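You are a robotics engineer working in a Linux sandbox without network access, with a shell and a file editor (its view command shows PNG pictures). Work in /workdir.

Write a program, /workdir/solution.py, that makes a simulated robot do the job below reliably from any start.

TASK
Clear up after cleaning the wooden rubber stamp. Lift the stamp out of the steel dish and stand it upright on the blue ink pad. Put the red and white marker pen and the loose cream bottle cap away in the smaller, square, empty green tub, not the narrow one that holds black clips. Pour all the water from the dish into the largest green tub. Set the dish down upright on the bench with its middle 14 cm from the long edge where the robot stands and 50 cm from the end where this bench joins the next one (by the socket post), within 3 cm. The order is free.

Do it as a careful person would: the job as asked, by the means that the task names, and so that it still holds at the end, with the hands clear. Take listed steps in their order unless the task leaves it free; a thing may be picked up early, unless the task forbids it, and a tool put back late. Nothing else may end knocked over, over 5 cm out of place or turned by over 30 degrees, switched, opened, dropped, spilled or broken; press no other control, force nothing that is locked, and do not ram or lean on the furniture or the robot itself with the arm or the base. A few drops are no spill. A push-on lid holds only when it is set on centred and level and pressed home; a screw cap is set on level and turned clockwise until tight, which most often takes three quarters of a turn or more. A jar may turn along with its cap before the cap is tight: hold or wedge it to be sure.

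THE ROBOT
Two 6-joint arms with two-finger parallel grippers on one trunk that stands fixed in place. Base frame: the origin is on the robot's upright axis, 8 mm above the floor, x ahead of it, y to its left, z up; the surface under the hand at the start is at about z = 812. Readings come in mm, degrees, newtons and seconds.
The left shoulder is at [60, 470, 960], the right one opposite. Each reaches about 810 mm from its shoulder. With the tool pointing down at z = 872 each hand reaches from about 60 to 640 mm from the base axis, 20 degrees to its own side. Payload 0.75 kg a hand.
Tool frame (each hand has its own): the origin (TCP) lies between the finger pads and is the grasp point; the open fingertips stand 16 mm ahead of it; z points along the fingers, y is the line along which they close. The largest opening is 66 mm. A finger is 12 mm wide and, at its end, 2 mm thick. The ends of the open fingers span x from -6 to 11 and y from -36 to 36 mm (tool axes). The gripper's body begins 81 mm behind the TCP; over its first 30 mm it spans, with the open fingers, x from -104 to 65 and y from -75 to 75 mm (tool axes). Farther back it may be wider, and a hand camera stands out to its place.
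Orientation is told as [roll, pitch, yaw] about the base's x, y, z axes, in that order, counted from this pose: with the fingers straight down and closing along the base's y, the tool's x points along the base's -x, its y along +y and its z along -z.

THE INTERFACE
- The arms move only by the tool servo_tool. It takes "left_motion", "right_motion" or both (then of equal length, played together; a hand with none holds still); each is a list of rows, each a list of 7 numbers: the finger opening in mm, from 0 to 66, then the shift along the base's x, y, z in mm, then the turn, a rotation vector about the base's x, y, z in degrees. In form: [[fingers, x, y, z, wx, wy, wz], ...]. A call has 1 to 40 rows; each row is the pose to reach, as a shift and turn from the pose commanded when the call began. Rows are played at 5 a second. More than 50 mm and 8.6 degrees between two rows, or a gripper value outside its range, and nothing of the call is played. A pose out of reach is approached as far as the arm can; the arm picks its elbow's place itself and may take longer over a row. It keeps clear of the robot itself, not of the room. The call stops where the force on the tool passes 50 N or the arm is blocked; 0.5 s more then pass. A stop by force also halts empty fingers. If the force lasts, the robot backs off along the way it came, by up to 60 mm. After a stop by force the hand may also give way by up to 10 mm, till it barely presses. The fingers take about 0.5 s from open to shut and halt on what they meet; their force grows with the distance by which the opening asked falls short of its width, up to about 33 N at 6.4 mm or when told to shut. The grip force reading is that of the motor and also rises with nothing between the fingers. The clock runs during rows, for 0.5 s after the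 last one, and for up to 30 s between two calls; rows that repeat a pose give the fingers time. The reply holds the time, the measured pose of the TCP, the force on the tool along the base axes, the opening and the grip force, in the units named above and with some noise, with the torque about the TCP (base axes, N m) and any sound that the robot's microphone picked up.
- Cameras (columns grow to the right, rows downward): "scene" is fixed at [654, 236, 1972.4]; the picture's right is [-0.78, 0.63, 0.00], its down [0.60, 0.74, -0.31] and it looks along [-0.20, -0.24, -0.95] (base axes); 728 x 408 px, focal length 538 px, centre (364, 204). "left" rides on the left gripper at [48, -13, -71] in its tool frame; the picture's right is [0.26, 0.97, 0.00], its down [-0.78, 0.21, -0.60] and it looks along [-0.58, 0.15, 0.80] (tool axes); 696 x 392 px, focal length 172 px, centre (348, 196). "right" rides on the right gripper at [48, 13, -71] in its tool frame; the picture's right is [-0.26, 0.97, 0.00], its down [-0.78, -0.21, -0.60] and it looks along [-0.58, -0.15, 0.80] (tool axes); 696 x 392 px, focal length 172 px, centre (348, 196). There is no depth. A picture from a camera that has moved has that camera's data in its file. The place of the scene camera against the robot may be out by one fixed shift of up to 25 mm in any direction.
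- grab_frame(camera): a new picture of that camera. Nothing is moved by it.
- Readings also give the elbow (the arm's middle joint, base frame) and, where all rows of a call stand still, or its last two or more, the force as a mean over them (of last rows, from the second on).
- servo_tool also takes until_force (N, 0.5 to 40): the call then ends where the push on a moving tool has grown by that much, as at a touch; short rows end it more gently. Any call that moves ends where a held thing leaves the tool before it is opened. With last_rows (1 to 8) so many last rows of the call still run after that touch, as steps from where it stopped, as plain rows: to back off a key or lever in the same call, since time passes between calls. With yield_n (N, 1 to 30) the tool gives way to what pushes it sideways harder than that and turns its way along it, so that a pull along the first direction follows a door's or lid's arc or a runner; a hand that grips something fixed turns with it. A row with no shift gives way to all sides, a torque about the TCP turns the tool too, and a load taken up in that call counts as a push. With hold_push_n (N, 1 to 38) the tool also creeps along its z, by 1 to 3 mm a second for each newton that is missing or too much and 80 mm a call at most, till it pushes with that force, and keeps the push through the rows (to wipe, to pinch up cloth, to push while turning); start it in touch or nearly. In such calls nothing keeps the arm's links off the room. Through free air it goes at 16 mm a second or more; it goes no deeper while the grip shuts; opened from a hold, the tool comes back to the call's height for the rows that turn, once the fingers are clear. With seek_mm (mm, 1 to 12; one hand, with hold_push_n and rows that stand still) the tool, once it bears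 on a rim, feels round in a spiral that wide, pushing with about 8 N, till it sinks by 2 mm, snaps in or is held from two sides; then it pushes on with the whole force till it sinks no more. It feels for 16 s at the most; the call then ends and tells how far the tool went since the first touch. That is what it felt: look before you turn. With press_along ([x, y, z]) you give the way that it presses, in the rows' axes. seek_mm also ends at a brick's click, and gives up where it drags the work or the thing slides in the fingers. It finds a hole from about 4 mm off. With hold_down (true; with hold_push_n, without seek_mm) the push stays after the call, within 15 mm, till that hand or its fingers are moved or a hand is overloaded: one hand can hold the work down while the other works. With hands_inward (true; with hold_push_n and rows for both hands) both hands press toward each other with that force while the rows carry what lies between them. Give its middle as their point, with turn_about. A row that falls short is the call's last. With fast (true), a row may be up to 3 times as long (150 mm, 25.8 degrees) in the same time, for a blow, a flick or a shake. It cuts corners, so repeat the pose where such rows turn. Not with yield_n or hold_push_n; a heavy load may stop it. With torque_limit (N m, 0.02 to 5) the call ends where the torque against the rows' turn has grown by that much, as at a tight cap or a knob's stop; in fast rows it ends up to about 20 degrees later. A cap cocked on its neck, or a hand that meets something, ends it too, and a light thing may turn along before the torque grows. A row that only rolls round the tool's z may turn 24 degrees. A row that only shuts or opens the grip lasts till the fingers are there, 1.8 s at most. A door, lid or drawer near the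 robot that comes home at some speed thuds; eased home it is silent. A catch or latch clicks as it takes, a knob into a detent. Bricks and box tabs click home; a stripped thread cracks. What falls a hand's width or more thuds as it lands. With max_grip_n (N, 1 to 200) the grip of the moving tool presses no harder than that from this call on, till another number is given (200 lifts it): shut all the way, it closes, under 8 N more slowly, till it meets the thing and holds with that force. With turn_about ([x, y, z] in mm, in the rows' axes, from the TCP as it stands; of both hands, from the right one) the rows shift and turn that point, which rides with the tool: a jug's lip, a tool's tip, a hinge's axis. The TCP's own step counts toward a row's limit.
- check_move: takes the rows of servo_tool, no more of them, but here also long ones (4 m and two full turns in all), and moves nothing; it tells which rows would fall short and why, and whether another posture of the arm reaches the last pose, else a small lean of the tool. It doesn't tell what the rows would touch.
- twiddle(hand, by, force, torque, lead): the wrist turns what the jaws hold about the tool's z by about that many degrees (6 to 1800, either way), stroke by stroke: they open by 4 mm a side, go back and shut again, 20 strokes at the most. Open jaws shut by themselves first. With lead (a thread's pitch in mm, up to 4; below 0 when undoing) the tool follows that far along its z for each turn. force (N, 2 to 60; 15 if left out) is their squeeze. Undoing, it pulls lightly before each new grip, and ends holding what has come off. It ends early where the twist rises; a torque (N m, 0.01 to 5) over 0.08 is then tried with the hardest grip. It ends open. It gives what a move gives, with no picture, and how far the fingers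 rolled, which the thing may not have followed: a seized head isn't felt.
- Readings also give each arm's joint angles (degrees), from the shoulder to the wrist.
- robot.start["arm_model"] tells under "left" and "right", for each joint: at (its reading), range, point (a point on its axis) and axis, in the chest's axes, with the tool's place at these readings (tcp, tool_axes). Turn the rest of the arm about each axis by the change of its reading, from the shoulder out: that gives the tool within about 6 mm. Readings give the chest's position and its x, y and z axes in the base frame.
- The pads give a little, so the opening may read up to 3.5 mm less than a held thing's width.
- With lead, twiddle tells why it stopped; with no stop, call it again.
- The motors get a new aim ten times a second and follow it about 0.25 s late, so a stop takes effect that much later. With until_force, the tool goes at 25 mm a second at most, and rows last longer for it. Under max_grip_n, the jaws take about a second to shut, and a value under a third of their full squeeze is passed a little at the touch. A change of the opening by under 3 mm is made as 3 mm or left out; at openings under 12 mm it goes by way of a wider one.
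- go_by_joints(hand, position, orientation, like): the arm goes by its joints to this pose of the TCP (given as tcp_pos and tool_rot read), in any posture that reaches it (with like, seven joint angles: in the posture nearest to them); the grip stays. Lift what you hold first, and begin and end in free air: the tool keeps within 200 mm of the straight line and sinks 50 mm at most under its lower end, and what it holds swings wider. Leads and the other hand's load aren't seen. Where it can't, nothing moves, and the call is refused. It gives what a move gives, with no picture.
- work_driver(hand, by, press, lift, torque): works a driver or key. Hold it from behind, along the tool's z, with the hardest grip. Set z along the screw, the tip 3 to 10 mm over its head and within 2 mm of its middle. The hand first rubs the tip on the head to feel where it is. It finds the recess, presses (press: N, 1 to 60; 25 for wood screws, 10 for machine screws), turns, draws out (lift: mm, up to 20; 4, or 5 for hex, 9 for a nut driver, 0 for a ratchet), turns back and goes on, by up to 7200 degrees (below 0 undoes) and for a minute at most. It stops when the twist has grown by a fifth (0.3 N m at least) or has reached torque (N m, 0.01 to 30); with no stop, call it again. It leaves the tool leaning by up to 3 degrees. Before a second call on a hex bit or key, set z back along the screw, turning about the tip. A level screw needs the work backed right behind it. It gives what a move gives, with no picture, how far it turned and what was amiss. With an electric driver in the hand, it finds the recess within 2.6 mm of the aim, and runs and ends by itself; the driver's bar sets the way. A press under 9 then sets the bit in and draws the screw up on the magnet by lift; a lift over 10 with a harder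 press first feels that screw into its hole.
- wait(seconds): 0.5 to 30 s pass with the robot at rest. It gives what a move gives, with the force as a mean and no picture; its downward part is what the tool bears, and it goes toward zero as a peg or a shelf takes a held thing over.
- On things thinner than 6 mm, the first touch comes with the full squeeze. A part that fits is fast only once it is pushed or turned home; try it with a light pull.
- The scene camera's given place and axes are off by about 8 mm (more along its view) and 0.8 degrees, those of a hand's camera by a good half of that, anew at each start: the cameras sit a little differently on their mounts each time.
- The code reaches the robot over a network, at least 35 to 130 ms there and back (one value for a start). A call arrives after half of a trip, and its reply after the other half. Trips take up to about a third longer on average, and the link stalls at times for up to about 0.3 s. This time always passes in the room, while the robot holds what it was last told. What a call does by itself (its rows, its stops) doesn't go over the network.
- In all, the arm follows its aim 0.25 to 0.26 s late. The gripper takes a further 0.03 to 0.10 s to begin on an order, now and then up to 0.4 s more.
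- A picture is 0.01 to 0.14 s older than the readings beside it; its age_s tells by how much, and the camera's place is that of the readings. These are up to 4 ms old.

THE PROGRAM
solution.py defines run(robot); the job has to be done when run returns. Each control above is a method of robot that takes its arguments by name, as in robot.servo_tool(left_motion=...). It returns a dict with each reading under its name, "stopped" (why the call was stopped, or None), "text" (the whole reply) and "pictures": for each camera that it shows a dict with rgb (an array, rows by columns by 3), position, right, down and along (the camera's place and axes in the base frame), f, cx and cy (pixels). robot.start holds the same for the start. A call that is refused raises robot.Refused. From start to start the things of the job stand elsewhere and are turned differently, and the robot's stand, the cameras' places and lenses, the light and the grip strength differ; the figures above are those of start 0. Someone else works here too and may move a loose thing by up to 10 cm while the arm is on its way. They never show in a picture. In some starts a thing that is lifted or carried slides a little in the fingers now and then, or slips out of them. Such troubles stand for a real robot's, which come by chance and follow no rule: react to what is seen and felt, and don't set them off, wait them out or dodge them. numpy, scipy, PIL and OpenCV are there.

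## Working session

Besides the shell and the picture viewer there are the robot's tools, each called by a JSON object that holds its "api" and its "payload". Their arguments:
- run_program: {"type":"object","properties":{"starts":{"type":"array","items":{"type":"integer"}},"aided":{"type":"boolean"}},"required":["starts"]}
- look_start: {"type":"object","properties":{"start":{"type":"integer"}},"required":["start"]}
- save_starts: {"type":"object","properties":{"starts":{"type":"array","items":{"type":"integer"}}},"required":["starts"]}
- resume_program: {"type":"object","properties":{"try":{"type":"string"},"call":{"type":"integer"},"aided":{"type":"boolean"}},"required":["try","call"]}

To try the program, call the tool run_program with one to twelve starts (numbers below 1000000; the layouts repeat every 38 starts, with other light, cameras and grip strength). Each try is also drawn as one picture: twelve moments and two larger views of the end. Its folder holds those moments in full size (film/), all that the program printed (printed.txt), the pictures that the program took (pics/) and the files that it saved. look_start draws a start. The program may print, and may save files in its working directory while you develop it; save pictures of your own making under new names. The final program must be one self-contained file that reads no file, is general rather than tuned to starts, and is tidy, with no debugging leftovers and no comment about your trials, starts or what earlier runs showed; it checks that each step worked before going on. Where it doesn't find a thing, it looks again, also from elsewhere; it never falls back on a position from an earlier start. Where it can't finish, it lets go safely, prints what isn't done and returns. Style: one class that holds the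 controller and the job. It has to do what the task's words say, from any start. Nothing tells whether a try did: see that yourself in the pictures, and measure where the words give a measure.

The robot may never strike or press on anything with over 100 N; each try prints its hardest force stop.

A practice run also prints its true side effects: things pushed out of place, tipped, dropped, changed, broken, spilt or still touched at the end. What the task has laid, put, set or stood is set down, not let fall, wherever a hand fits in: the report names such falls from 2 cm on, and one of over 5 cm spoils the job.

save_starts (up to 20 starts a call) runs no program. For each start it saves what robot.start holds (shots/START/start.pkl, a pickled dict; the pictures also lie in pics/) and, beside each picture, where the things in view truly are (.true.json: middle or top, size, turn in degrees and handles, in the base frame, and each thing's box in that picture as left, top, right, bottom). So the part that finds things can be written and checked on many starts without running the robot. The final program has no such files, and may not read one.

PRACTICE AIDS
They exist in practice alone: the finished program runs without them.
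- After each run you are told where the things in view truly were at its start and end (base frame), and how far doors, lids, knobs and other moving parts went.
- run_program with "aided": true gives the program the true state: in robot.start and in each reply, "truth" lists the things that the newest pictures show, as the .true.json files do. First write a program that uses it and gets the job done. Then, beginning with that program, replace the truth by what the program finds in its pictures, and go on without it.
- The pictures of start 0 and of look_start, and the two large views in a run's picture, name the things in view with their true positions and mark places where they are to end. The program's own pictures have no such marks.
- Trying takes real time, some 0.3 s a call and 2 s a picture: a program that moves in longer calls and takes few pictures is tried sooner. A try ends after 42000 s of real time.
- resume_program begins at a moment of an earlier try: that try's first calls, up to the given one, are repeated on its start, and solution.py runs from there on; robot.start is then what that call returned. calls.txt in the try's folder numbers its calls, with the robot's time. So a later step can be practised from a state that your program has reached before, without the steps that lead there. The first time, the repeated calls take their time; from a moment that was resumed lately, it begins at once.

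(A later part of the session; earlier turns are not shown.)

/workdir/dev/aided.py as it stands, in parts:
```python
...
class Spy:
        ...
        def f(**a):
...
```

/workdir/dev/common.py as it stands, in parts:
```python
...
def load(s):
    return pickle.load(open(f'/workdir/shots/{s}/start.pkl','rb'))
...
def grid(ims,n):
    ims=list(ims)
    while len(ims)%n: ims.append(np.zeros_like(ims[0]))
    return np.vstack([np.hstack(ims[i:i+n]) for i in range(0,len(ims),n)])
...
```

```bash
cd /workdir/runs; for r in 01[2-8]_*; do echo $r $(stat -c %y $r/solution.py | cut -c6-16) pics $(stat -c %y $r/pics | cut -c6-16) film $(stat -c %y $r/film | cut -c6-16) $(wc -l < $r/calls.txt); done; uptime; ps aux --sort=-%cpu | head -4 | cut -c1-150; cd ../dev; time python3 mc.py plain 0 2
```

```text
012_start53 01-04 13:10 pics 01-04 13:41 film 01-04 13:45 150
012_start54 01-04 13:11 pics 01-04 13:45 film 01-04 13:49 151
012_start55 01-04 13:10 pics 01-04 13:41 film 01-04 13:45 152
012_start56 01-04 13:10 pics 01-04 13:45 film 01-04 13:49 206
012_start65 01-04 13:11 pics 01-04 13:45 film 01-04 13:48 150
012_start88 01-04 13:10 pics 01-04 13:26 film 01-04 13:27 297
013_start56 01-04 13:51 pics 01-04 14:16 film 01-04 14:20 153
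013_start88 01-04 13:51 pics 01-04 14:15 film 01-04 14:19 162
014_start57 01-04 14:38 pics 01-04 18:25 film 01-04 18:32 372
014_start58 01-04 14:38 pics 01-04 17:22 film 01-04 17:29 390
014_start59 01-04 14:38 pics 01-04 18:51 film 01-04 18:57 447
014_start60 01-04 14:38 pics 01-04 17:43 film 01-04 17:50 377
015_start58 01-04 19:04 pics 01-04 19:04 film 01-04 19:05 12
016_start57 01-04 19:19 pics 01-04 19:35 film 01-04 19:35 274
016_start58 01-04 19:19 pics 01-04 19:49 film 01-04 19:54 198
016_start59 01-04 19:19 pics 01-04 19:48 film 01-04 19:52 213
017_start57 01-04 19:56 pics 01-04 21:00 film 01-04 21:08 234
018_start57 01-04 21:21 pics 01-05 08:58 film 01-05 09:15 424
 09:20:23 up 1 day,  2:30,  0 users,  load average: 0.00, 0.00, 0.00
USER       PID %CPU %MEM    VSZ   RSS TTY      STAT START   TIME COMMAND
agent     5513  4.1  0.0   5968  3272 ?        S    09:20   0:00 bash /dev/fd/3
root         1  0.2  0.3  65344 13364 ?        S<Ll Jan04   3:15 /process_api --firecracker-init --addr 0.0.0.0:2024 --max-ws-buffer-size 32768 --bloc
0 0 ok 164s/2 (16, 'put the cap ') [] []
1 1 ok 180s/3 (21, 'put the pen ') [] []
real	0m6.276s
user	0m5.618s
sys	0m0.136s
```

```bash
cd /workdir/dev; python3 - <<'E'
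from common import *
F=sorted(glob.glob('../runs/018_start57/pics/*_right.png'))[-6:];print([f[-13:] for f in F],[np.round(json.load(open(f[:-3]+'json'))['position']).tolist() for f in F])
cv2.imwrite('../tmp/a.png',grid([cv2.resize(cv2.imread(f),(464,261),interpolation=cv2.INTER_AREA) for f in F],3))
E
```

```text
['426_right.png', '428_right.png', '441_right.png', '450_right.png', '452_right.png', '465_right.png'] [[221.0, -221.0, 1256.0], [241.0, -448.0, 1245.0], [430.0, -13.0, 1017.0], [399.0, -65.0, 986.0], [398.0, -64.0, 963.0], [395.0, -65.0, 986.0]]
```

View /workdir/tmp/a.png

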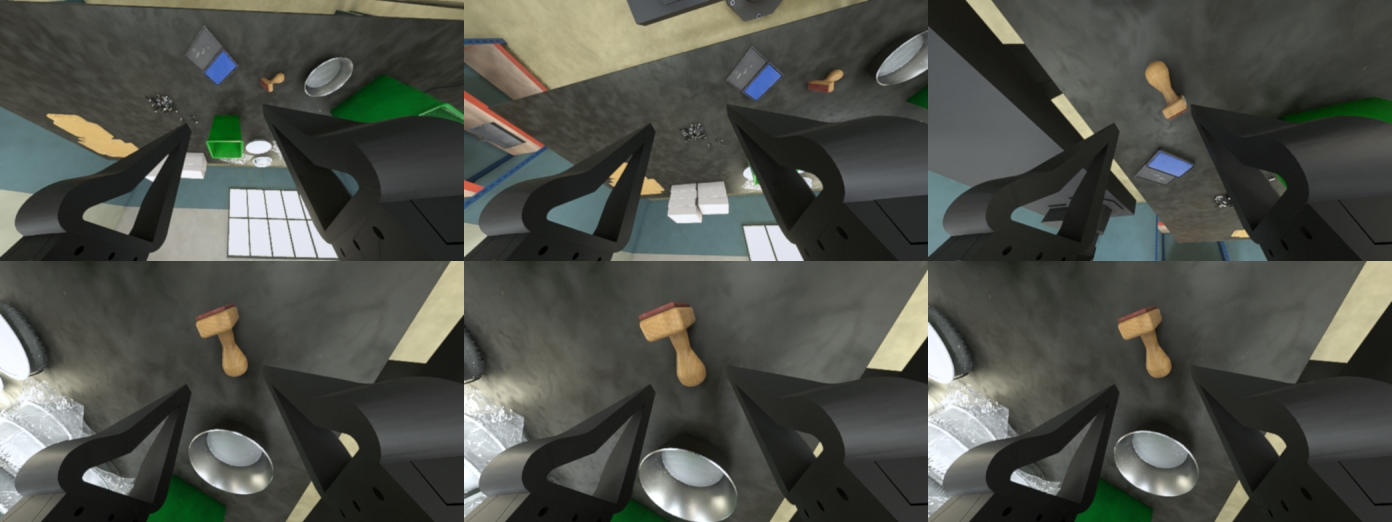

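```bash
cd /workdir/dev; wc -l src/*; cat build.py; cat final.py; cat src/0head.py
```

```text
  135 src/0head.py
  187 src/1geom.py
  139 src/2motion.py
  132 src/3plan.py
  317 src/4vision.py
  112 src/5track.py
  293 src/6job.py
 1315 total
import glob,sys
src=''.join(open(f).read() for f in sorted(glob.glob('/workdir/dev/src/*.py')))
open('/workdir/dev/sol.py','w').write(src)
if len(sys.argv)>1:
    open('/workdir/solution.py','w').write(src+''.join('\n\n'+open('/workdir/dev/'+a).read() for a in sys.argv[1:] if a!='final'))
def run(robot):
    StampCleanup(robot).work()
"""Clear up after cleaning a rubber stamp.

The pen and the bottle cap go into the square tub, the stamp onto the ink pad,
the water into the large tub, and the dish to a place measured from the bench's
front edge and from its seam with the next bench.

Lengths are in mm and angles in degrees. A pose is a 4 x 4 matrix in the base
frame; most geometry also takes stacks of poses.
"""

from functools import partial
from itertools import product
from types import SimpleNamespace

import cv2
import numpy as np
from scipy import ndimage
from scipy.optimize import least_squares
from scipy.spatial.transform import Rotation

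# The robot.
SIDE = {"left": -1, "right": 1}
SHOULDER = {"left": np.array([60.0, 470, 960]), "right": np.array([60.0, -470, 960])}
TRUNK_FRONT, TRUNK_TOP = 175, 900
UPPER_ARM, FOREARM, HAND = 305.9, 300.0, 200.0
ELBOW_CRANK = 11.31
JOINT_LOW = np.array([-100, -70, 26, -165, 8, -167])
JOINT_HIGH = np.array([100, 65, 155, 165, 119, 167])
# How far friction leaves each joint off its command, and where between the two a joint at rest is.
LAG_RISING = np.array([-0.3, -0.25, -0.2, 0, -0.5, 0])
LAG_FALLING = np.array([0.3, 1.5, 1.1, 0, 0.1, 0])
RESTING_SLACK = 0.8
FINGERS_DOWN = np.diag([-1.0, 1, -1, 1])
WIDE_OPEN = 66
# Blocks (x, y and z ranges, tool frame): rail, camera, bracket, stalk, motor.
HAND_BLOCKS = [
    ((-25, 25), (-75, 75), (-100, -70)),
    ((42, 66), (-30, 30), (-85, -62)),
    ((-110, -62), (-22, 22), (-138, -94)),
    ((-45, 35), (-25, 25), (-130, -100)),
    ((-35, 35), (-35, 35), (-225, -150)),
]
# Sections of a finger (tool frame): z, lowest x, highest x, thickness.
FINGER_SECTIONS = [(16, -6, 6, 2), (0, -10, 12, 7), (-15, -14, 16, 12),
                   (-30, -18, 22, 16), (-45, -22, 28, 21), (-60, -23, 26, 23)]
# The outline of an open finger's end as the hand's camera sees it (tool frame).
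FINGERTIP = np.array([(14.2, 52.6, -20), (8.2, 33, 16), (-2.4, 33, 16), (-15.1, 36.3, -20)])

# The things: half length, half width and corner radius at the top, height,
# how far the foot is drawn in, and the wall's thickness where it is hollow.
BODIES = {
    "cap": (18.5, 18.5, 18.5, 22, 0, None),
    "pen": (67.5, 9.5, 5, 18, 0, None),
    "stamp": (31, 16, 3, 78, 0, None),
    "pad": (55, 108, 3, 16, 0, None),
    "dish": (67, 67, 67, 43, 14, 3),
    "square tub": (85, 80, 12, 170, 10, 10),
    "large tub": (113, 88, 12, 190, 0, 10),
    "narrow tub": (88, 63, 12, 170, 0, None),
}
KNOB_PROFILE = [(6.8, 38), (14.4, 57.5), (15.4, 63.5), (14.3, 69), (10.9, 73.8), (5.8, 76.8), (1, 78)]
# What the cameras see of each thing: its colour and its convex parts, each a
# stack of level sections (half length, half width, corner radius, height).
LOOKS = {
    "cap": ("pale", [[(18.3, 18.3, 18.3, 0), (18.3, 18.3, 18.3, 21.5)]]),
    "pen": ("red or white", [[(67.5, 3.5, 1, 0.7), (67.5, 8.4, 1, 5.5), (67.5, 8.4, 1, 12.5), (67.5, 3.5, 1, 17.3)]]),
    "stamp": ("wood", [[(29.8, 13.9, 2, 9.3), (29.8, 13.9, 2, 17.5), (28.3, 12.4, 2, 19.5)],
                       [(r, r, r, z) for r, z in KNOB_PROFILE]]),
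    "pad": ("blue", [[(50.5, 31.5, 2, 14)]]),
    "dish": ("pale", [[(67, 67, 67, 42.5)], [(52.5, 52.5, 52.5, 4)]]),
    "square tub": ("green", [[(85, 80, 12, 170)]]),
    "large tub": ("green", [[(113, 88, 12, 190)]]),
    "narrow tub": ("green", [[(88, 63, 12, 170)]]),
}
# The quality of match from which a thing can be told from anything else on the bench.
SURE = {"square tub": 0.82, "large tub": 0.76, "narrow tub": 0.74, "dish": 0.56, "stamp": 0.62, "pad": 0.6,
        "pen": 0.7, "cap": 0.85}
# How a thing may lie when it has fallen over: the height of its foot's middle, an axis and the turn about it.
FALLEN = {"stamp": [(15.5, "x", 90), (13, "x", 54), (29.5, "y", 107)], "cap": [(18.3, "x", 90)]}
# How far a seen pose may differ from the expected one: in x, y, z and about x, y, z.
SPREADS = {
    "level": (30, 30, 0.2, 0.2, 0.2, 20),
    "near": (20, 20, 8, 3, 3, 20),
    "known": (6, 6, 4, 2, 2, 4),
    "far": (40, 40, 25, 2, 2, 20),
    "gripped": (8, 1.5, 8, 3, 12, 3),
    "mount": (10, 10, 10, 0.1, 0.1, 0.1),
}
# Finger openings for taking and letting go, the width that shows a sound hold, and the force.
GRIPS = {
    "cap": SimpleNamespace(opening=56, release=50, width=(18, 42), force=20),
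    "pen": SimpleNamespace(opening=38, release=32, width=(12.5, 23), force=200),
    "stamp": SimpleNamespace(opening=54, release=50, width=(12, 33), force=200),
    "dish": SimpleNamespace(opening=32, release=26, width=(1.3, 9), force=200),
}
# Where the hands look over the bench from: x, y, z, outward lean and yaw.
LOOKOUTS = {
    "left": [(400, 330, 1190, 20, -5), (290, 220, 1200, 16, -15), (290, 480, 1130, 8, -10)],
    "right": [(400, -330, 1190, 20, 5), (290, -220, 1200, 16, 15)],
}
# The middle and the half size (x, y) of the area that the arms can work in.
WORK_MIDDLE, WORK_EXTENT = (520, 60), (320, 660)
STAND_OFF, CLOSE_LOOK = 60.0, 32.0
POUR_ANGLE = 108
NOMINAL_BENCH_HEIGHT = 820.0
DISH_WALL_LEAN = 18.0
DISH_FLOOR = 4.0
PAD_HEIGHT = 14.0
KNOB_HEIGHT = 62.0
DISH_FROM_EDGE, DISH_FROM_SEAM = 140.0, 500.0


class StampCleanup:
    """The controller (geometry, motion, planning, vision) and the job."""

    def __init__(self, robot):
        self.robot = robot
        self.state = robot.start
        self.command = {hand: self.tool_pose(hand) for hand in SIDE}
        self.home = dict(self.command)
        self.opening = {hand: WIDE_OPEN for hand in SIDE}
        self.lag = {hand: np.array([LAG_FALLING, LAG_RISING]) for hand in SIDE}
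        self.slack = {hand: np.full(6, RESTING_SLACK) for hand in SIDE}
        self.held = {hand: None for hand in SIDE}
        self.mount_error = {hand: np.eye(4) for hand in SIDE}
        self.scene_error = np.eye(4)
        self.hand_camera = {}
        self.things = {}
        self.bench_height = NOMINAL_BENCH_HEIGHT
        self.corner = None
        self.searches = 0
        self.tried = {key: [] for key in product(SIDE, GRIPS)}
        self.lost = set()
        self.stowed = set()
        self.poured = False
```

```bash
cd /workdir/dev; cat src/1*.py
```

```text
    # ------------------------------------------------------------ geometry

    @staticmethod
    def shift(x=0.0, y=0.0, z=0.0):
        offsets = np.stack(np.broadcast_arrays(x, y, z), -1)
        pose = np.tile(np.eye(4), offsets.shape[:-1] + (1, 1))
        pose[..., :3, 3] = offsets
        return pose

    @staticmethod
    def turn(axis, degrees):
        angle = np.radians(degrees)
        i, j = {"x": (1, 2), "y": (2, 0), "z": (0, 1)}[axis]
        pose = np.tile(np.eye(4), np.shape(angle) + (1, 1))
        pose[..., i, i] = pose[..., j, j] = np.cos(angle)
        pose[..., j, i] = np.sin(angle)
        pose[..., i, j] = -np.sin(angle)
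        return pose

    @staticmethod
    def combine(*factors):
        """All products that take one pose from each factor."""
        poses = np.eye(4)[None]
        for factor in factors:
            poses = (poses[:, None] @ np.reshape(factor, (-1, 4, 4))).reshape(-1, 4, 4)
        return poses

    @staticmethod
    def apply(pose, points):
        return points @ np.swapaxes(pose[..., :3, :3], -1, -2) + pose[..., None, :3, 3]

    @staticmethod
    def moved(pose, offset):
        pose = np.array(pose)
        pose[..., :3, 3] += offset
        return pose

    @staticmethod
    def difference(start, end):
        """Shift and rotation vector (base axes) that lead from start to end."""
        rotation = end[..., :3, :3] @ np.swapaxes(start[..., :3, :3], -1, -2)
        return (end[..., :3, 3] - start[..., :3, 3],
                Rotation.from_matrix(rotation).as_rotvec(degrees=True))

    def separation(self, start, end):
        """How far two poses are apart, a degree counting as 5 mm."""
        offset, rotation = self.difference(start, end)
        return np.maximum(np.linalg.norm(offset, axis=-1), 5 * np.linalg.norm(rotation, axis=-1))

    @staticmethod
    def ground_distance(a, b):
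        return np.linalg.norm(a[..., :2, 3] - b[..., :2, 3], axis=-1)

    @staticmethod
    def yaw(pose):
        return np.degrees(np.arctan2(pose[..., 1, 0], pose[..., 0, 0]))

    @staticmethod
    def tilt(pose):
        return np.degrees(np.arccos(np.clip(pose[..., 2, 2], -1, 1)))

    def between(self, start, end, fractions):
        offset, rotation = self.difference(start, end)
        poses = self.shift(*(start[:3, 3] + np.outer(fractions, offset)).T)
        turns = Rotation.from_rotvec(np.outer(fractions, rotation), degrees=True)
        poses[:, :3, :3] = turns.as_matrix() @ start[:3, :3]
        return poses

    def line(self, start, end):
        return self.between(start, end, np.linspace(0, 1, int(self.separation(start, end) / 10) + 2))

    def backed_off(self, pose, distance):
        """The tool pose drawn back along its fingers and upward."""
        way = [0, 0, 0.7] - pose[..., :3, 2]
        return self.moved(pose, distance * way / np.linalg.norm(way, axis=-1, keepdims=True))

    # ---------------------------------------------------------- kinematics

    def pose_of_joints(self, hand, joints):
        base, shoulder, elbow, twist, bend, roll = np.moveaxis(joints, -1, 0)
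        side = SIDE[hand]
        return (self.shift(*SHOULDER[hand]) @ self.turn("z", side * base)
                @ self.turn("y", shoulder + ELBOW_CRANK) @ self.shift(z=UPPER_ARM)
                @ self.turn("y", elbow - ELBOW_CRANK) @ self.shift(z=FOREARM)
                @ self.turn("z", side * twist) @ self.turn("y", bend)
                @ self.turn("z", side * roll) @ self.shift(z=HAND))

    def joints_of_pose(self, hand, pose):
        """Joint angles with the elbow up; out of reach, the elbow comes out straight."""
        wrist = pose[..., :3, 3] - HAND * pose[..., :3, 2] - SHOULDER[hand]
        span = np.linalg.norm(wrist, axis=-1)
        cosine = (span ** 2 - UPPER_ARM ** 2 - FOREARM ** 2) / (2 * UPPER_ARM * FOREARM)
        fold = np.arccos(np.clip(cosine, -1, 1))
        lean = np.arccos(wrist[..., 2] / span) - np.arctan2(
            FOREARM * np.sin(fold), UPPER_ARM + FOREARM * np.cos(fold))
        base = np.arctan2(wrist[..., 1], wrist[..., 0])
        rest = self.turn("y", -np.degrees(lean + fold)) @ self.turn("z", -np.degrees(base)) @ pose
        twist = np.arctan2(rest[..., 1, 2], rest[..., 0, 2])
        bend = np.arccos(np.clip(rest[..., 2, 2], -1, 1))
        roll = np.arctan2(rest[..., 2, 1], -rest[..., 2, 0])
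        side = SIDE[hand]
        joints = np.degrees(np.stack([side * base, lean, fold, side * twist, bend, side * roll], -1))
        return joints + [0, -ELBOW_CRANK, ELBOW_CRANK, 0, 0, 0]

    @staticmethod
    def joint_margin(joints):
        return np.minimum(joints - JOINT_LOW, JOINT_HIGH - joints).min(-1)

    def tool_pose(self, hand):
        roll, pitch, yaw = self.state[f"{hand}_tool_rot"]
        return (self.shift(*self.state[f"{hand}_tcp_pos"]) @ self.turn("z", yaw)
                @ self.turn("y", pitch) @ self.turn("x", roll) @ FINGERS_DOWN)

    # ----------------------------------------------------------- clearance

    @staticmethod
    def ring(radius, height, count=24):
        angles = np.linspace(0, 2 * np.pi, count, endpoint=False)
        return np.column_stack([radius * np.cos(angles), radius * np.sin(angles), np.full(count, height)])

    @staticmethod
    def lattice(ranges, spacing=26):
        axes = [np.linspace(low, high, int((high - low) / spacing) + 2) for low, high in ranges]
        return np.stack(np.meshgrid(*axes), -1).reshape(-1, 3)

    @staticmethod
    def finger_points(opening):
        return np.array([(x, sign * (opening / 2 + y), z) for sign in (-1, 1)
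                         for z, low, high, thickness in FINGER_SECTIONS
                         for x in (low, high) for y in (0, thickness)])

    def body_points(self, name):
        length, width, radius, height, inset, _ = BODIES[name]
        if radius == length:
            return np.vstack([self.ring(radius / 3, 0, 6), self.ring(radius - inset, 0, 18), self.ring(radius, height, 18)])
        return self.lattice([(-length, length), (-width, width), (0, min(height, 20))])

    def distance_to_thing(self, name, points):
        """Signed distance from points to a thing's body, or to its wall if it is hollow."""
        length, width, radius, height, inset, wall = BODIES[name]
        local = self.apply(np.linalg.inv(self.things[name]), points)
        x, y = np.abs(local[..., 0]) - length + radius, np.abs(local[..., 1]) - width + radius
        outward = (np.hypot(np.maximum(x, 0), np.maximum(y, 0)) + np.minimum(np.maximum(x, y), 0)
                   - radius + inset * np.clip(1 - local[..., 2] / height, 0, 1))
        if wall:
            outward = np.abs(outward + wall / 2) - wall / 2
        upward = np.abs(local[..., 2] - height / 2) - height / 2
        return np.hypot(np.maximum(outward, 0), np.maximum(upward, 0)) + np.minimum(np.maximum(outward, upward), 0)

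    def room(self, name, poses):
        """For each pose of a thing, its gap to the nearest other thing."""
        points = self.apply(poses, self.body_points(name))
        return np.min([self.distance_to_thing(other, points).min(1) for other in self.things if other != name], 0)

    def clearance(self, hand, poses, opening, load=None, touch=()):
        """For each tool pose, the least gap of the hand, forearm and load to anything else.

        The fingers and the load may touch the things (or "bench") named in touch.
        """
        near = self.finger_points(opening)
        if load:
            near = np.vstack([near, self.apply(load.in_hand, self.body_points(load.name))])
        joints = self.joints_of_pose(hand, poses)
        upper = self.turn("z", SIDE[hand] * joints[:, 0]) @ self.turn("y", joints[:, 1] + ELBOW_CRANK)
        elbow = SHOULDER[hand] + UPPER_ARM * upper[:, :3, 2]
        wrist = poses[:, :3, 3] - HAND * poses[:, :3, 2]
        forearm = np.linspace(wrist, elbow, 10, axis=1)[:, :7]
        rigid = np.vstack([near] + [self.lattice(block) for block in HAND_BLOCKS])
        points = np.concatenate([self.apply(poses, rigid), forearm], 1)
        padding = np.r_[np.zeros(len(near)), np.full(len(rigid) - len(near), 6), np.full(7, 40)]
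        gaps = {name: self.distance_to_thing(name, points) for name in self.things
                if not (load and load.name == name)}
        gaps["bench"] = points[..., 2] - self.bench_height
        gaps["trunk"] = np.maximum(points[..., 0] - TRUNK_FRONT, points[..., 2] - TRUNK_TOP)
        return np.min([(gap - padding)[:, len(near) * (name in touch):].min(1) for name, gap in gaps.items()], 0)

    def awkwardness(self, hand, poses, opening, load=None, touch=()):
        """Cost of tool poses: grows near joint limits and obstacles, infinite beyond."""
        margin = self.joint_margin(self.joints_of_pose(hand, poses))
        cost = np.where(margin > 0, np.maximum(22 - margin, 0) ** 2 / 10, np.inf)
        reachable = np.flatnonzero(margin > 0)
        for first in range(0, len(reachable), 500):
            batch = reachable[first:first + 500]
            gap = self.clearance(hand, poses[batch], opening, load, touch)
            cost[batch] += np.where(gap > 0, np.maximum(22 - gap, 0) ** 2 / 6, np.inf)
        return cost
```

```bash
cd /workdir/dev; cat src/2*.py src/3*.py
```

```text
    # -------------------------------------------------------------- motion

    def raised(self, hand, pose, height, swing=0):
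        """The pose lifted to at least this height, swung aside on the way and drawn in as the reach demands."""
        rise = max(height - pose[2, 3], 0)
        reach = max(601 - 0.15 * rise, 580)
        pose = self.nudged(pose, [0, 0, rise], [0, 0, swing * min(rise / 180, 1)], SHOULDER[hand])
        wrist = pose[:3, 3] - HAND * pose[:3, 2] - SHOULDER[hand]
        room = np.sqrt(max(reach ** 2 - wrist[2] ** 2, 1)) / np.hypot(*wrist[:2])
        return self.moved(pose, np.append(wrist[:2] * min(room - 1, 0), 0))

    def sweep(self, hand, start, end):
        """Poses from start to end within the joints' ranges, or None.

        The tool turns evenly where the wrist allows it, which keeps a load level.
        """
        fractions = np.linspace(0, 1, int(self.separation(start, end) / 10) + 2)
        first, last = self.joints_of_pose(hand, start), self.joints_of_pose(hand, end)
        joints = first + np.outer(fractions, last - first)
        by_joints = self.pose_of_joints(hand, joints)
        swing = self.turn("z", SIDE[hand] * joints[:, 0])
        even = swing @ self.between(swing[0].T @ start, swing[-1].T @ end, fractions)
        straight = even.copy()
        straight[:, :3, 3] = self.between(start, end, fractions)[:, :3, 3]
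        even[:, :3, 3] = by_joints[:, :3, 3] + HAND * (even[:, :3, 2] - by_joints[:, :3, 2])
        for poses in (straight, even):
            if self.playable(hand, poses):
                return poses
        return by_joints if not self.carries_water(hand) and self.playable(hand, by_joints) else None

    def carries_water(self, hand):
        return bool(self.held[hand]) and self.held[hand].name == "dish" and not self.poured

    def playable(self, hand, poses):
        joints = self.joints_of_pose(hand, poses)
        margins = self.joint_margin(joints)
        return margins.min() > min(margins[0] - 1, -3.5) and np.abs(np.diff(joints, axis=0)).max() < 25

    def route(self, hand, start, goal):
        """The lowest way from start to goal that keeps well clear of everything."""
        opening, load = self.state[f"{hand}_opening"], self.held[hand]
        ends = np.array([start, goal])
        end_gaps = self.clearance(hand, ends, opening, load)
        best, best_lack = None, 15
        for swing, rise in product((0, -7, 7), range(0, 391, 30)):
            height = ends[:, 2, 3].min() + rise
            stops = [start, self.raised(hand, start, height, swing), self.raised(hand, goal, height, swing), goal]
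            legs = [self.sweep(hand, a, b) for a, b in zip(stops, stops[1:])]
            if any(leg is None for leg in legs):
                continue
            path = np.concatenate(legs)
            from_ends = np.linalg.norm(path[:, None, :3, 3] - ends[:, :3, 3], axis=2)
            wanted = np.minimum((end_gaps - 2 + 0.12 * from_ends).min(1), 28)
            lack = (wanted - self.clearance(hand, path, opening, load)).max()
            if lack < best_lack - 3 or lack <= 0:
                best, best_lack = path, lack
            if lack <= 0:
                break
        if best is None:
            raise RuntimeError(f"the {hand} hand has no clear way")
        return best

    def pace(self, hand):
        """The speed of travel in mm a row."""
        return 16 if self.carries_water(hand) else 25 if self.held[hand] else 38

    def travel(self, hand, goal):
        self.follow(hand, self.route(hand, self.tool_pose(hand), goal), self.pace(hand))

    def slide(self, hand, goal, speed=14):
        self.follow(hand, self.line(self.tool_pose(hand), goal), speed)

    def settle(self, hand, goal, tolerance=2.5):
        """Go straight to a pose in free air and correct what is left of the error."""
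        for _ in range(3):
            self.slide(hand, goal)
            if np.linalg.norm(self.tool_pose(hand)[:3, 3] - goal[:3, 3]) < tolerance:
                break

    def follow(self, hand, path, speed, contact=False):
        """Play a path at speed (mm a row), easing in and out and leading each joint by its lag."""
        if not self.playable(hand, path):
            raise RuntimeError(f"a pose is out of the {hand} arm's reach")
        along = np.r_[0, np.cumsum(self.separation(path[:-1], path[1:]) + 1e-6)]
        count = int(along[-1] / speed) + 3
        steps = np.minimum(np.minimum(np.arange(count), np.arange(count)[::-1]) + 1, 3)
        places = np.interp(np.cumsum(steps) / steps.sum() * along[-1], along, np.arange(len(path)))
        indices = np.minimum(places.astype(int), len(path) - 2)
        poses = [self.between(path[i], path[i + 1], [place - i])[0] for i, place in zip(indices, places)]
        joints = self.joints_of_pose(hand, np.array([path[0]] + poses))
        falling, rising = self.lag[hand]
        aims = []
        for before, after in zip(joints, joints[1:]):
            self.slack[hand] = np.clip(self.slack[hand] + (after - before) / 0.3, 0, 1)
            aims.append(self.pose_of_joints(hand, after - falling - self.slack[hand] * (rising - falling)))
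        self.play(hand, aims)
        if not contact:
            error = self.joints_of_pose(hand, self.tool_pose(hand)) - joints[-1]
            share = np.array([1 - self.slack[hand], self.slack[hand]])
            self.lag[hand] += 0.7 * share * np.clip(error, -1.5, 1.5) * (LAG_RISING != 0)

    def play(self, hand, aims, **options):
        """Send poses as rows, split so that no row and no call is too long."""
        poses = [self.command[hand]]
        for aim in aims:
            parts = int(self.separation(poses[-1], aim) / 41) + 1
            poses.extend(self.between(poses[-1], aim, np.arange(1, parts + 1) / parts))
        poses = np.array(poses[1:])
        for batch in np.array_split(poses, (len(poses) + 39) // 40):
            offsets, rotations = self.difference(self.command[hand], batch)
            rows = np.column_stack([np.full(len(batch), self.opening[hand]), offsets, rotations])
            self.state = self.robot.servo_tool(**{f"{hand}_motion": rows.tolist()}, **options)
            self.command[hand] = batch[-1]
            if self.state["stopped"] or "out of reach" in self.state["text"]:
                reason = self.state["stopped"] or "out of reach"
                self.hold_still(hand)
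                raise RuntimeError(f"the {hand} arm stopped: {reason}")

    def hold_still(self, hand):
        """Command the pose where the arm stands, so that the command is known again after a stop."""
        self.command[hand] = self.tool_pose(hand)
        self.slack[hand] = np.full(6, RESTING_SLACK)
        position, orientation, like = (self.state[f"{hand}_{key}"] for key in ("tcp_pos", "tool_rot", "joint angles"))
        self.state = self.robot.go_by_joints(hand=hand, position=position, orientation=orientation, like=like)

    def set_fingers(self, hand, opening, **options):
        self.opening[hand] = opening
        self.play(hand, [self.command[hand]] * 4, **options)
        return self.state[f"{hand}_opening"]

    def lower_to_touch(self, hand, goal):
        """Lower the load to where it should land, and on until something bears it."""
        for depth in (4, 9, 14, 20, 26):
            aim = self.moved(goal, [0, 0, -depth])
            self.follow(hand, self.line(self.tool_pose(hand), aim), 5, contact=True)
            if self.tool_pose(hand)[2, 3] - aim[2, 3] > 4.5:
                return
        raise RuntimeError("nothing bears the load")

    # ------------------------------------------------------------ planning

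    def grasp_choices(self, name):
        """Tool poses in a thing's own frame, with what each costs."""
        thing = frame = self.things[name]
        fallen = self.tilt(thing) > 20
        around = self.turn("z", np.arange(0, 360, 10))
        either_way = self.turn("z", [0, 180])
        if name == "cap":
            frame = self.shift(*self.middle(name, thing))
            grasps = self.combine(around, self.turn("y", np.arange(-55, 41, 5)), FINGERS_DOWN, self.shift(-1, 0, -6))
        elif name == "pen":
            grasps = self.combine(self.shift(x=[0, -15, 15, -30, 30]), either_way, self.turn("x", [0, -10, 10]),
                                  self.turn("y", np.arange(-50, 41, 10)), FINGERS_DOWN, self.shift(z=-8))
        elif name == "stamp":
            leans, depths = (np.arange(-140, 141, 10), [-3, -9]) if fallen else (np.arange(-80, 61, 5), 0)
            grasps = self.combine(self.shift(z=KNOB_HEIGHT), around, self.turn("y", leans),
                                  FINGERS_DOWN, self.shift(-1, 0, depths))
        else:
            grasps = self.combine(around, self.shift(62.5, 0, 32), self.turn("y", DISH_WALL_LEAN),
                                  self.turn("z", [-90, 90]), self.turn("y", np.arange(-55, 46, 10)), FINGERS_DOWN)
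        cost = (180 - self.tilt(grasps)) ** 2 / 120 + 60 * np.maximum(grasps[:, 2, 0], 0)
        cost += fallen * (180 - self.tilt(frame @ grasps)) ** 2 / 25
        floor = self.apply(thing, self.body_points(name))[:, 2].min()
        rise = floor - self.apply(frame @ grasps, self.finger_points(GRIPS[name].opening))[..., 2].min(1)
        if name in ("cap", "pen"):
            rise += 2.5 * (name == "cap")
            cost += 0.5 * np.abs(grasps[:, 0, 3] + 8 * grasps[:, 0, 2]) + 100 * np.abs(grasps[:, 2, 1])
        else:
            rise = np.maximum(rise, 0)
            cost += np.where(rise < 6, 4 * rise, np.inf)
        return np.linalg.inv(thing) @ self.shift(z=rise) @ frame @ grasps, cost

    def share_hidden(self, hand, name, tools):
        """For each tool pose, how much of a thing is outside the hand camera's picture or behind the load."""
        camera, load = self.hand_camera[hand], self.held[hand]
        solids = [self.apply(load.in_hand, part) for part in self.shape(load.name).parts] if load else []
        blind = ndimage.uniform_filter(2 * self.silhouette(camera, solids), 51, mode="constant", cval=2).clip(0, 1)
        corners = np.vstack(self.shape(name).parts)[::4]
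        points = np.vstack(np.linspace(corners, np.roll(corners, 1, 0), 3, endpoint=False))
        in_tool = self.apply(np.linalg.inv(tools) @ self.things[name], points)
        return np.nan_to_num(self.sample(camera, blind, in_tool), nan=1).mean(1)

    def visit_cost(self, hand, poses, name, touch):
        """Cost of coming to tool poses with open fingers from their stand-off."""
        cost = self.awkwardness(hand, poses, GRIPS[name].opening, touch=touch)
        possible = np.isfinite(cost)
        cost[possible] += self.awkwardness(hand, self.backed_off(poses[possible], STAND_OFF), WIDE_OPEN, touch=touch)
        return cost

    def landing_cost(self, hand, name, grasps, landings):
        """For each landing (a pose of the thing) and each grasp, the cost of setting it down so."""
        now = self.things[name]
        joints = self.joints_of_pose(hand, now @ grasps)
        costs = []
        for landing in landings:
            self.things[name] = landing
            swing = np.abs(self.joints_of_pose(hand, landing @ grasps) - joints).max(1)
            costs.append(self.visit_cost(hand, landing @ grasps, name, (name, "bench"))
                         + np.where(swing < 170, 0.1 * swing, np.inf))
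        self.things[name] = now
        return np.array(costs)

    def plan_grasp(self, hand, name, landings=None, pour=False):
        """The best grasp (thing's frame) that also serves for what follows, or None."""
        grasps, cost = self.grasp_choices(name)
        for tried in self.tried[hand, name]:
            cost += 60 * (self.separation(tried, grasps) < 45)
        cost += 100 * self.share_hidden(hand, name, self.backed_off(self.things[name] @ grasps, CLOSE_LOOK))
        cost += self.visit_cost(hand, self.things[name] @ grasps, name, (name, "bench"))
        grasps, cost = grasps[np.isfinite(cost)], cost[np.isfinite(cost)]
        if landings is not None and len(grasps):
            cost += self.landing_cost(hand, name, grasps, landings).min(0)
        best, best_cost = None, np.inf
        for index in np.argsort(cost)[:12]:
            if cost[index] >= best_cost:
                break
            if pour:
                cost[index] += self.plan_pour(hand, SimpleNamespace(name=name, in_hand=np.linalg.inv(grasps[index])))[1]
            if cost[index] < best_cost:
                best, best_cost = grasps[index], cost[index]
        return best

    def plan_pour(self, hand, load):
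        """Tool poses that tip the dish over a lip held above the large tub's middle, and their cost."""
        tub = self.things["large tub"]
        rim_height = self.bench_height + BODIES["large tub"][3]
        grasp = np.linalg.inv(load.in_hand)
        grip_side = np.degrees(np.arctan2(grasp[1, 3], grasp[0, 3]))
        tips = np.arange(0, POUR_ANGLE + 1, 9)
        lips = np.arange(80, 281, 20)
        from_lip = self.shift(-BODIES["dish"][0], 0, -BODIES["dish"][3]) @ self.turn("z", -grip_side - lips) @ grasp
        paths = (self.turn("z", np.arange(0, 360, 15))[:, None, None] @ self.shift(x=-12)
                 @ self.turn("y", tips) @ from_lip[:, None]).reshape(-1, len(tips), 4, 4)
        points = np.vstack([self.apply(load.in_hand, self.body_points("dish"))]
                           + [self.lattice(block, 500) for block in HAND_BLOCKS])
        lift = 28 - self.apply(paths, points)[..., 2].min(-1)
        paths = self.shift(tub[0, 3], tub[1, 3], rim_height + lift) @ paths
        joints = self.joints_of_pose(hand, paths)
        margin = self.joint_margin(joints).min(1)
        stride = np.abs(np.diff(joints, axis=1)).max((1, 2))
        approach = np.abs(joints[:, 0] - self.joints_of_pose(hand, self.things["dish"] @ grasp)).max(1)
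        cost = np.maximum(25 - margin, 0) ** 2 / 10 + 0.4 * lift[:, 3:].mean(1) + stride + 0.15 * approach
        cost[(margin < 0) | (stride > 24)] = np.inf
        return paths[cost.argmin()], cost.min()

    def plan_release(self, hand):
        """Tool poses above and in the square tub, with the load as low as the hand allows."""
        load, tub = self.held[hand], self.things["square tub"]
        length, width, _, height, _, wall = BODIES["square tub"]
        outward = tub[:2, 3] - SHOULDER[hand][:2]
        middle = load.in_hand @ self.shift(z=BODIES[load.name][3] / 2)
        poses = self.combine(
            self.shift(tub[0, 3], tub[1, 3], self.bench_height + height),
            self.turn("z", np.degrees(np.arctan2(outward[1], outward[0]))), self.shift(x=[-36, -18, 0, 18]),
            self.shift(z=np.arange(-45, 61, 15)), self.turn("z", [-20, 0, 20]),
            self.turn("y", np.arange(-88, 1, 8)), FINGERS_DOWN, self.turn("z", np.arange(-150, 151, 30)),
            self.shift(*-middle[:3, 3]))
        in_tub = self.apply(np.linalg.inv(tub) @ poses @ load.in_hand, self.body_points(load.name))
        room = ([length - wall, width - wall] - np.abs(in_tub[..., :2])).min((1, 2))
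        fits = room > 8
        poses = poses[fits]
        cost = (self.awkwardness(hand, poses, GRIPS[load.name].release, load)
                + 0.4 * in_tub[fits, :, 2].mean(1) + np.maximum(40 - room[fits], 0) ** 2 / 15)
        for index in np.argsort(cost)[:min(np.isfinite(cost).sum(), 60)]:
            depth = height - in_tub[fits][index, :, 2].min()
            above = self.raised(hand, poses[index], poses[index, 2, 3] + max(depth + 35, 20))
            way = self.line(above, poses[index])
            if self.playable(hand, way[::-1]) and self.clearance(hand, way, GRIPS[load.name].release, load).min() > 5:
                return above, poses[index]
        raise RuntimeError("the square tub is out of reach")
```

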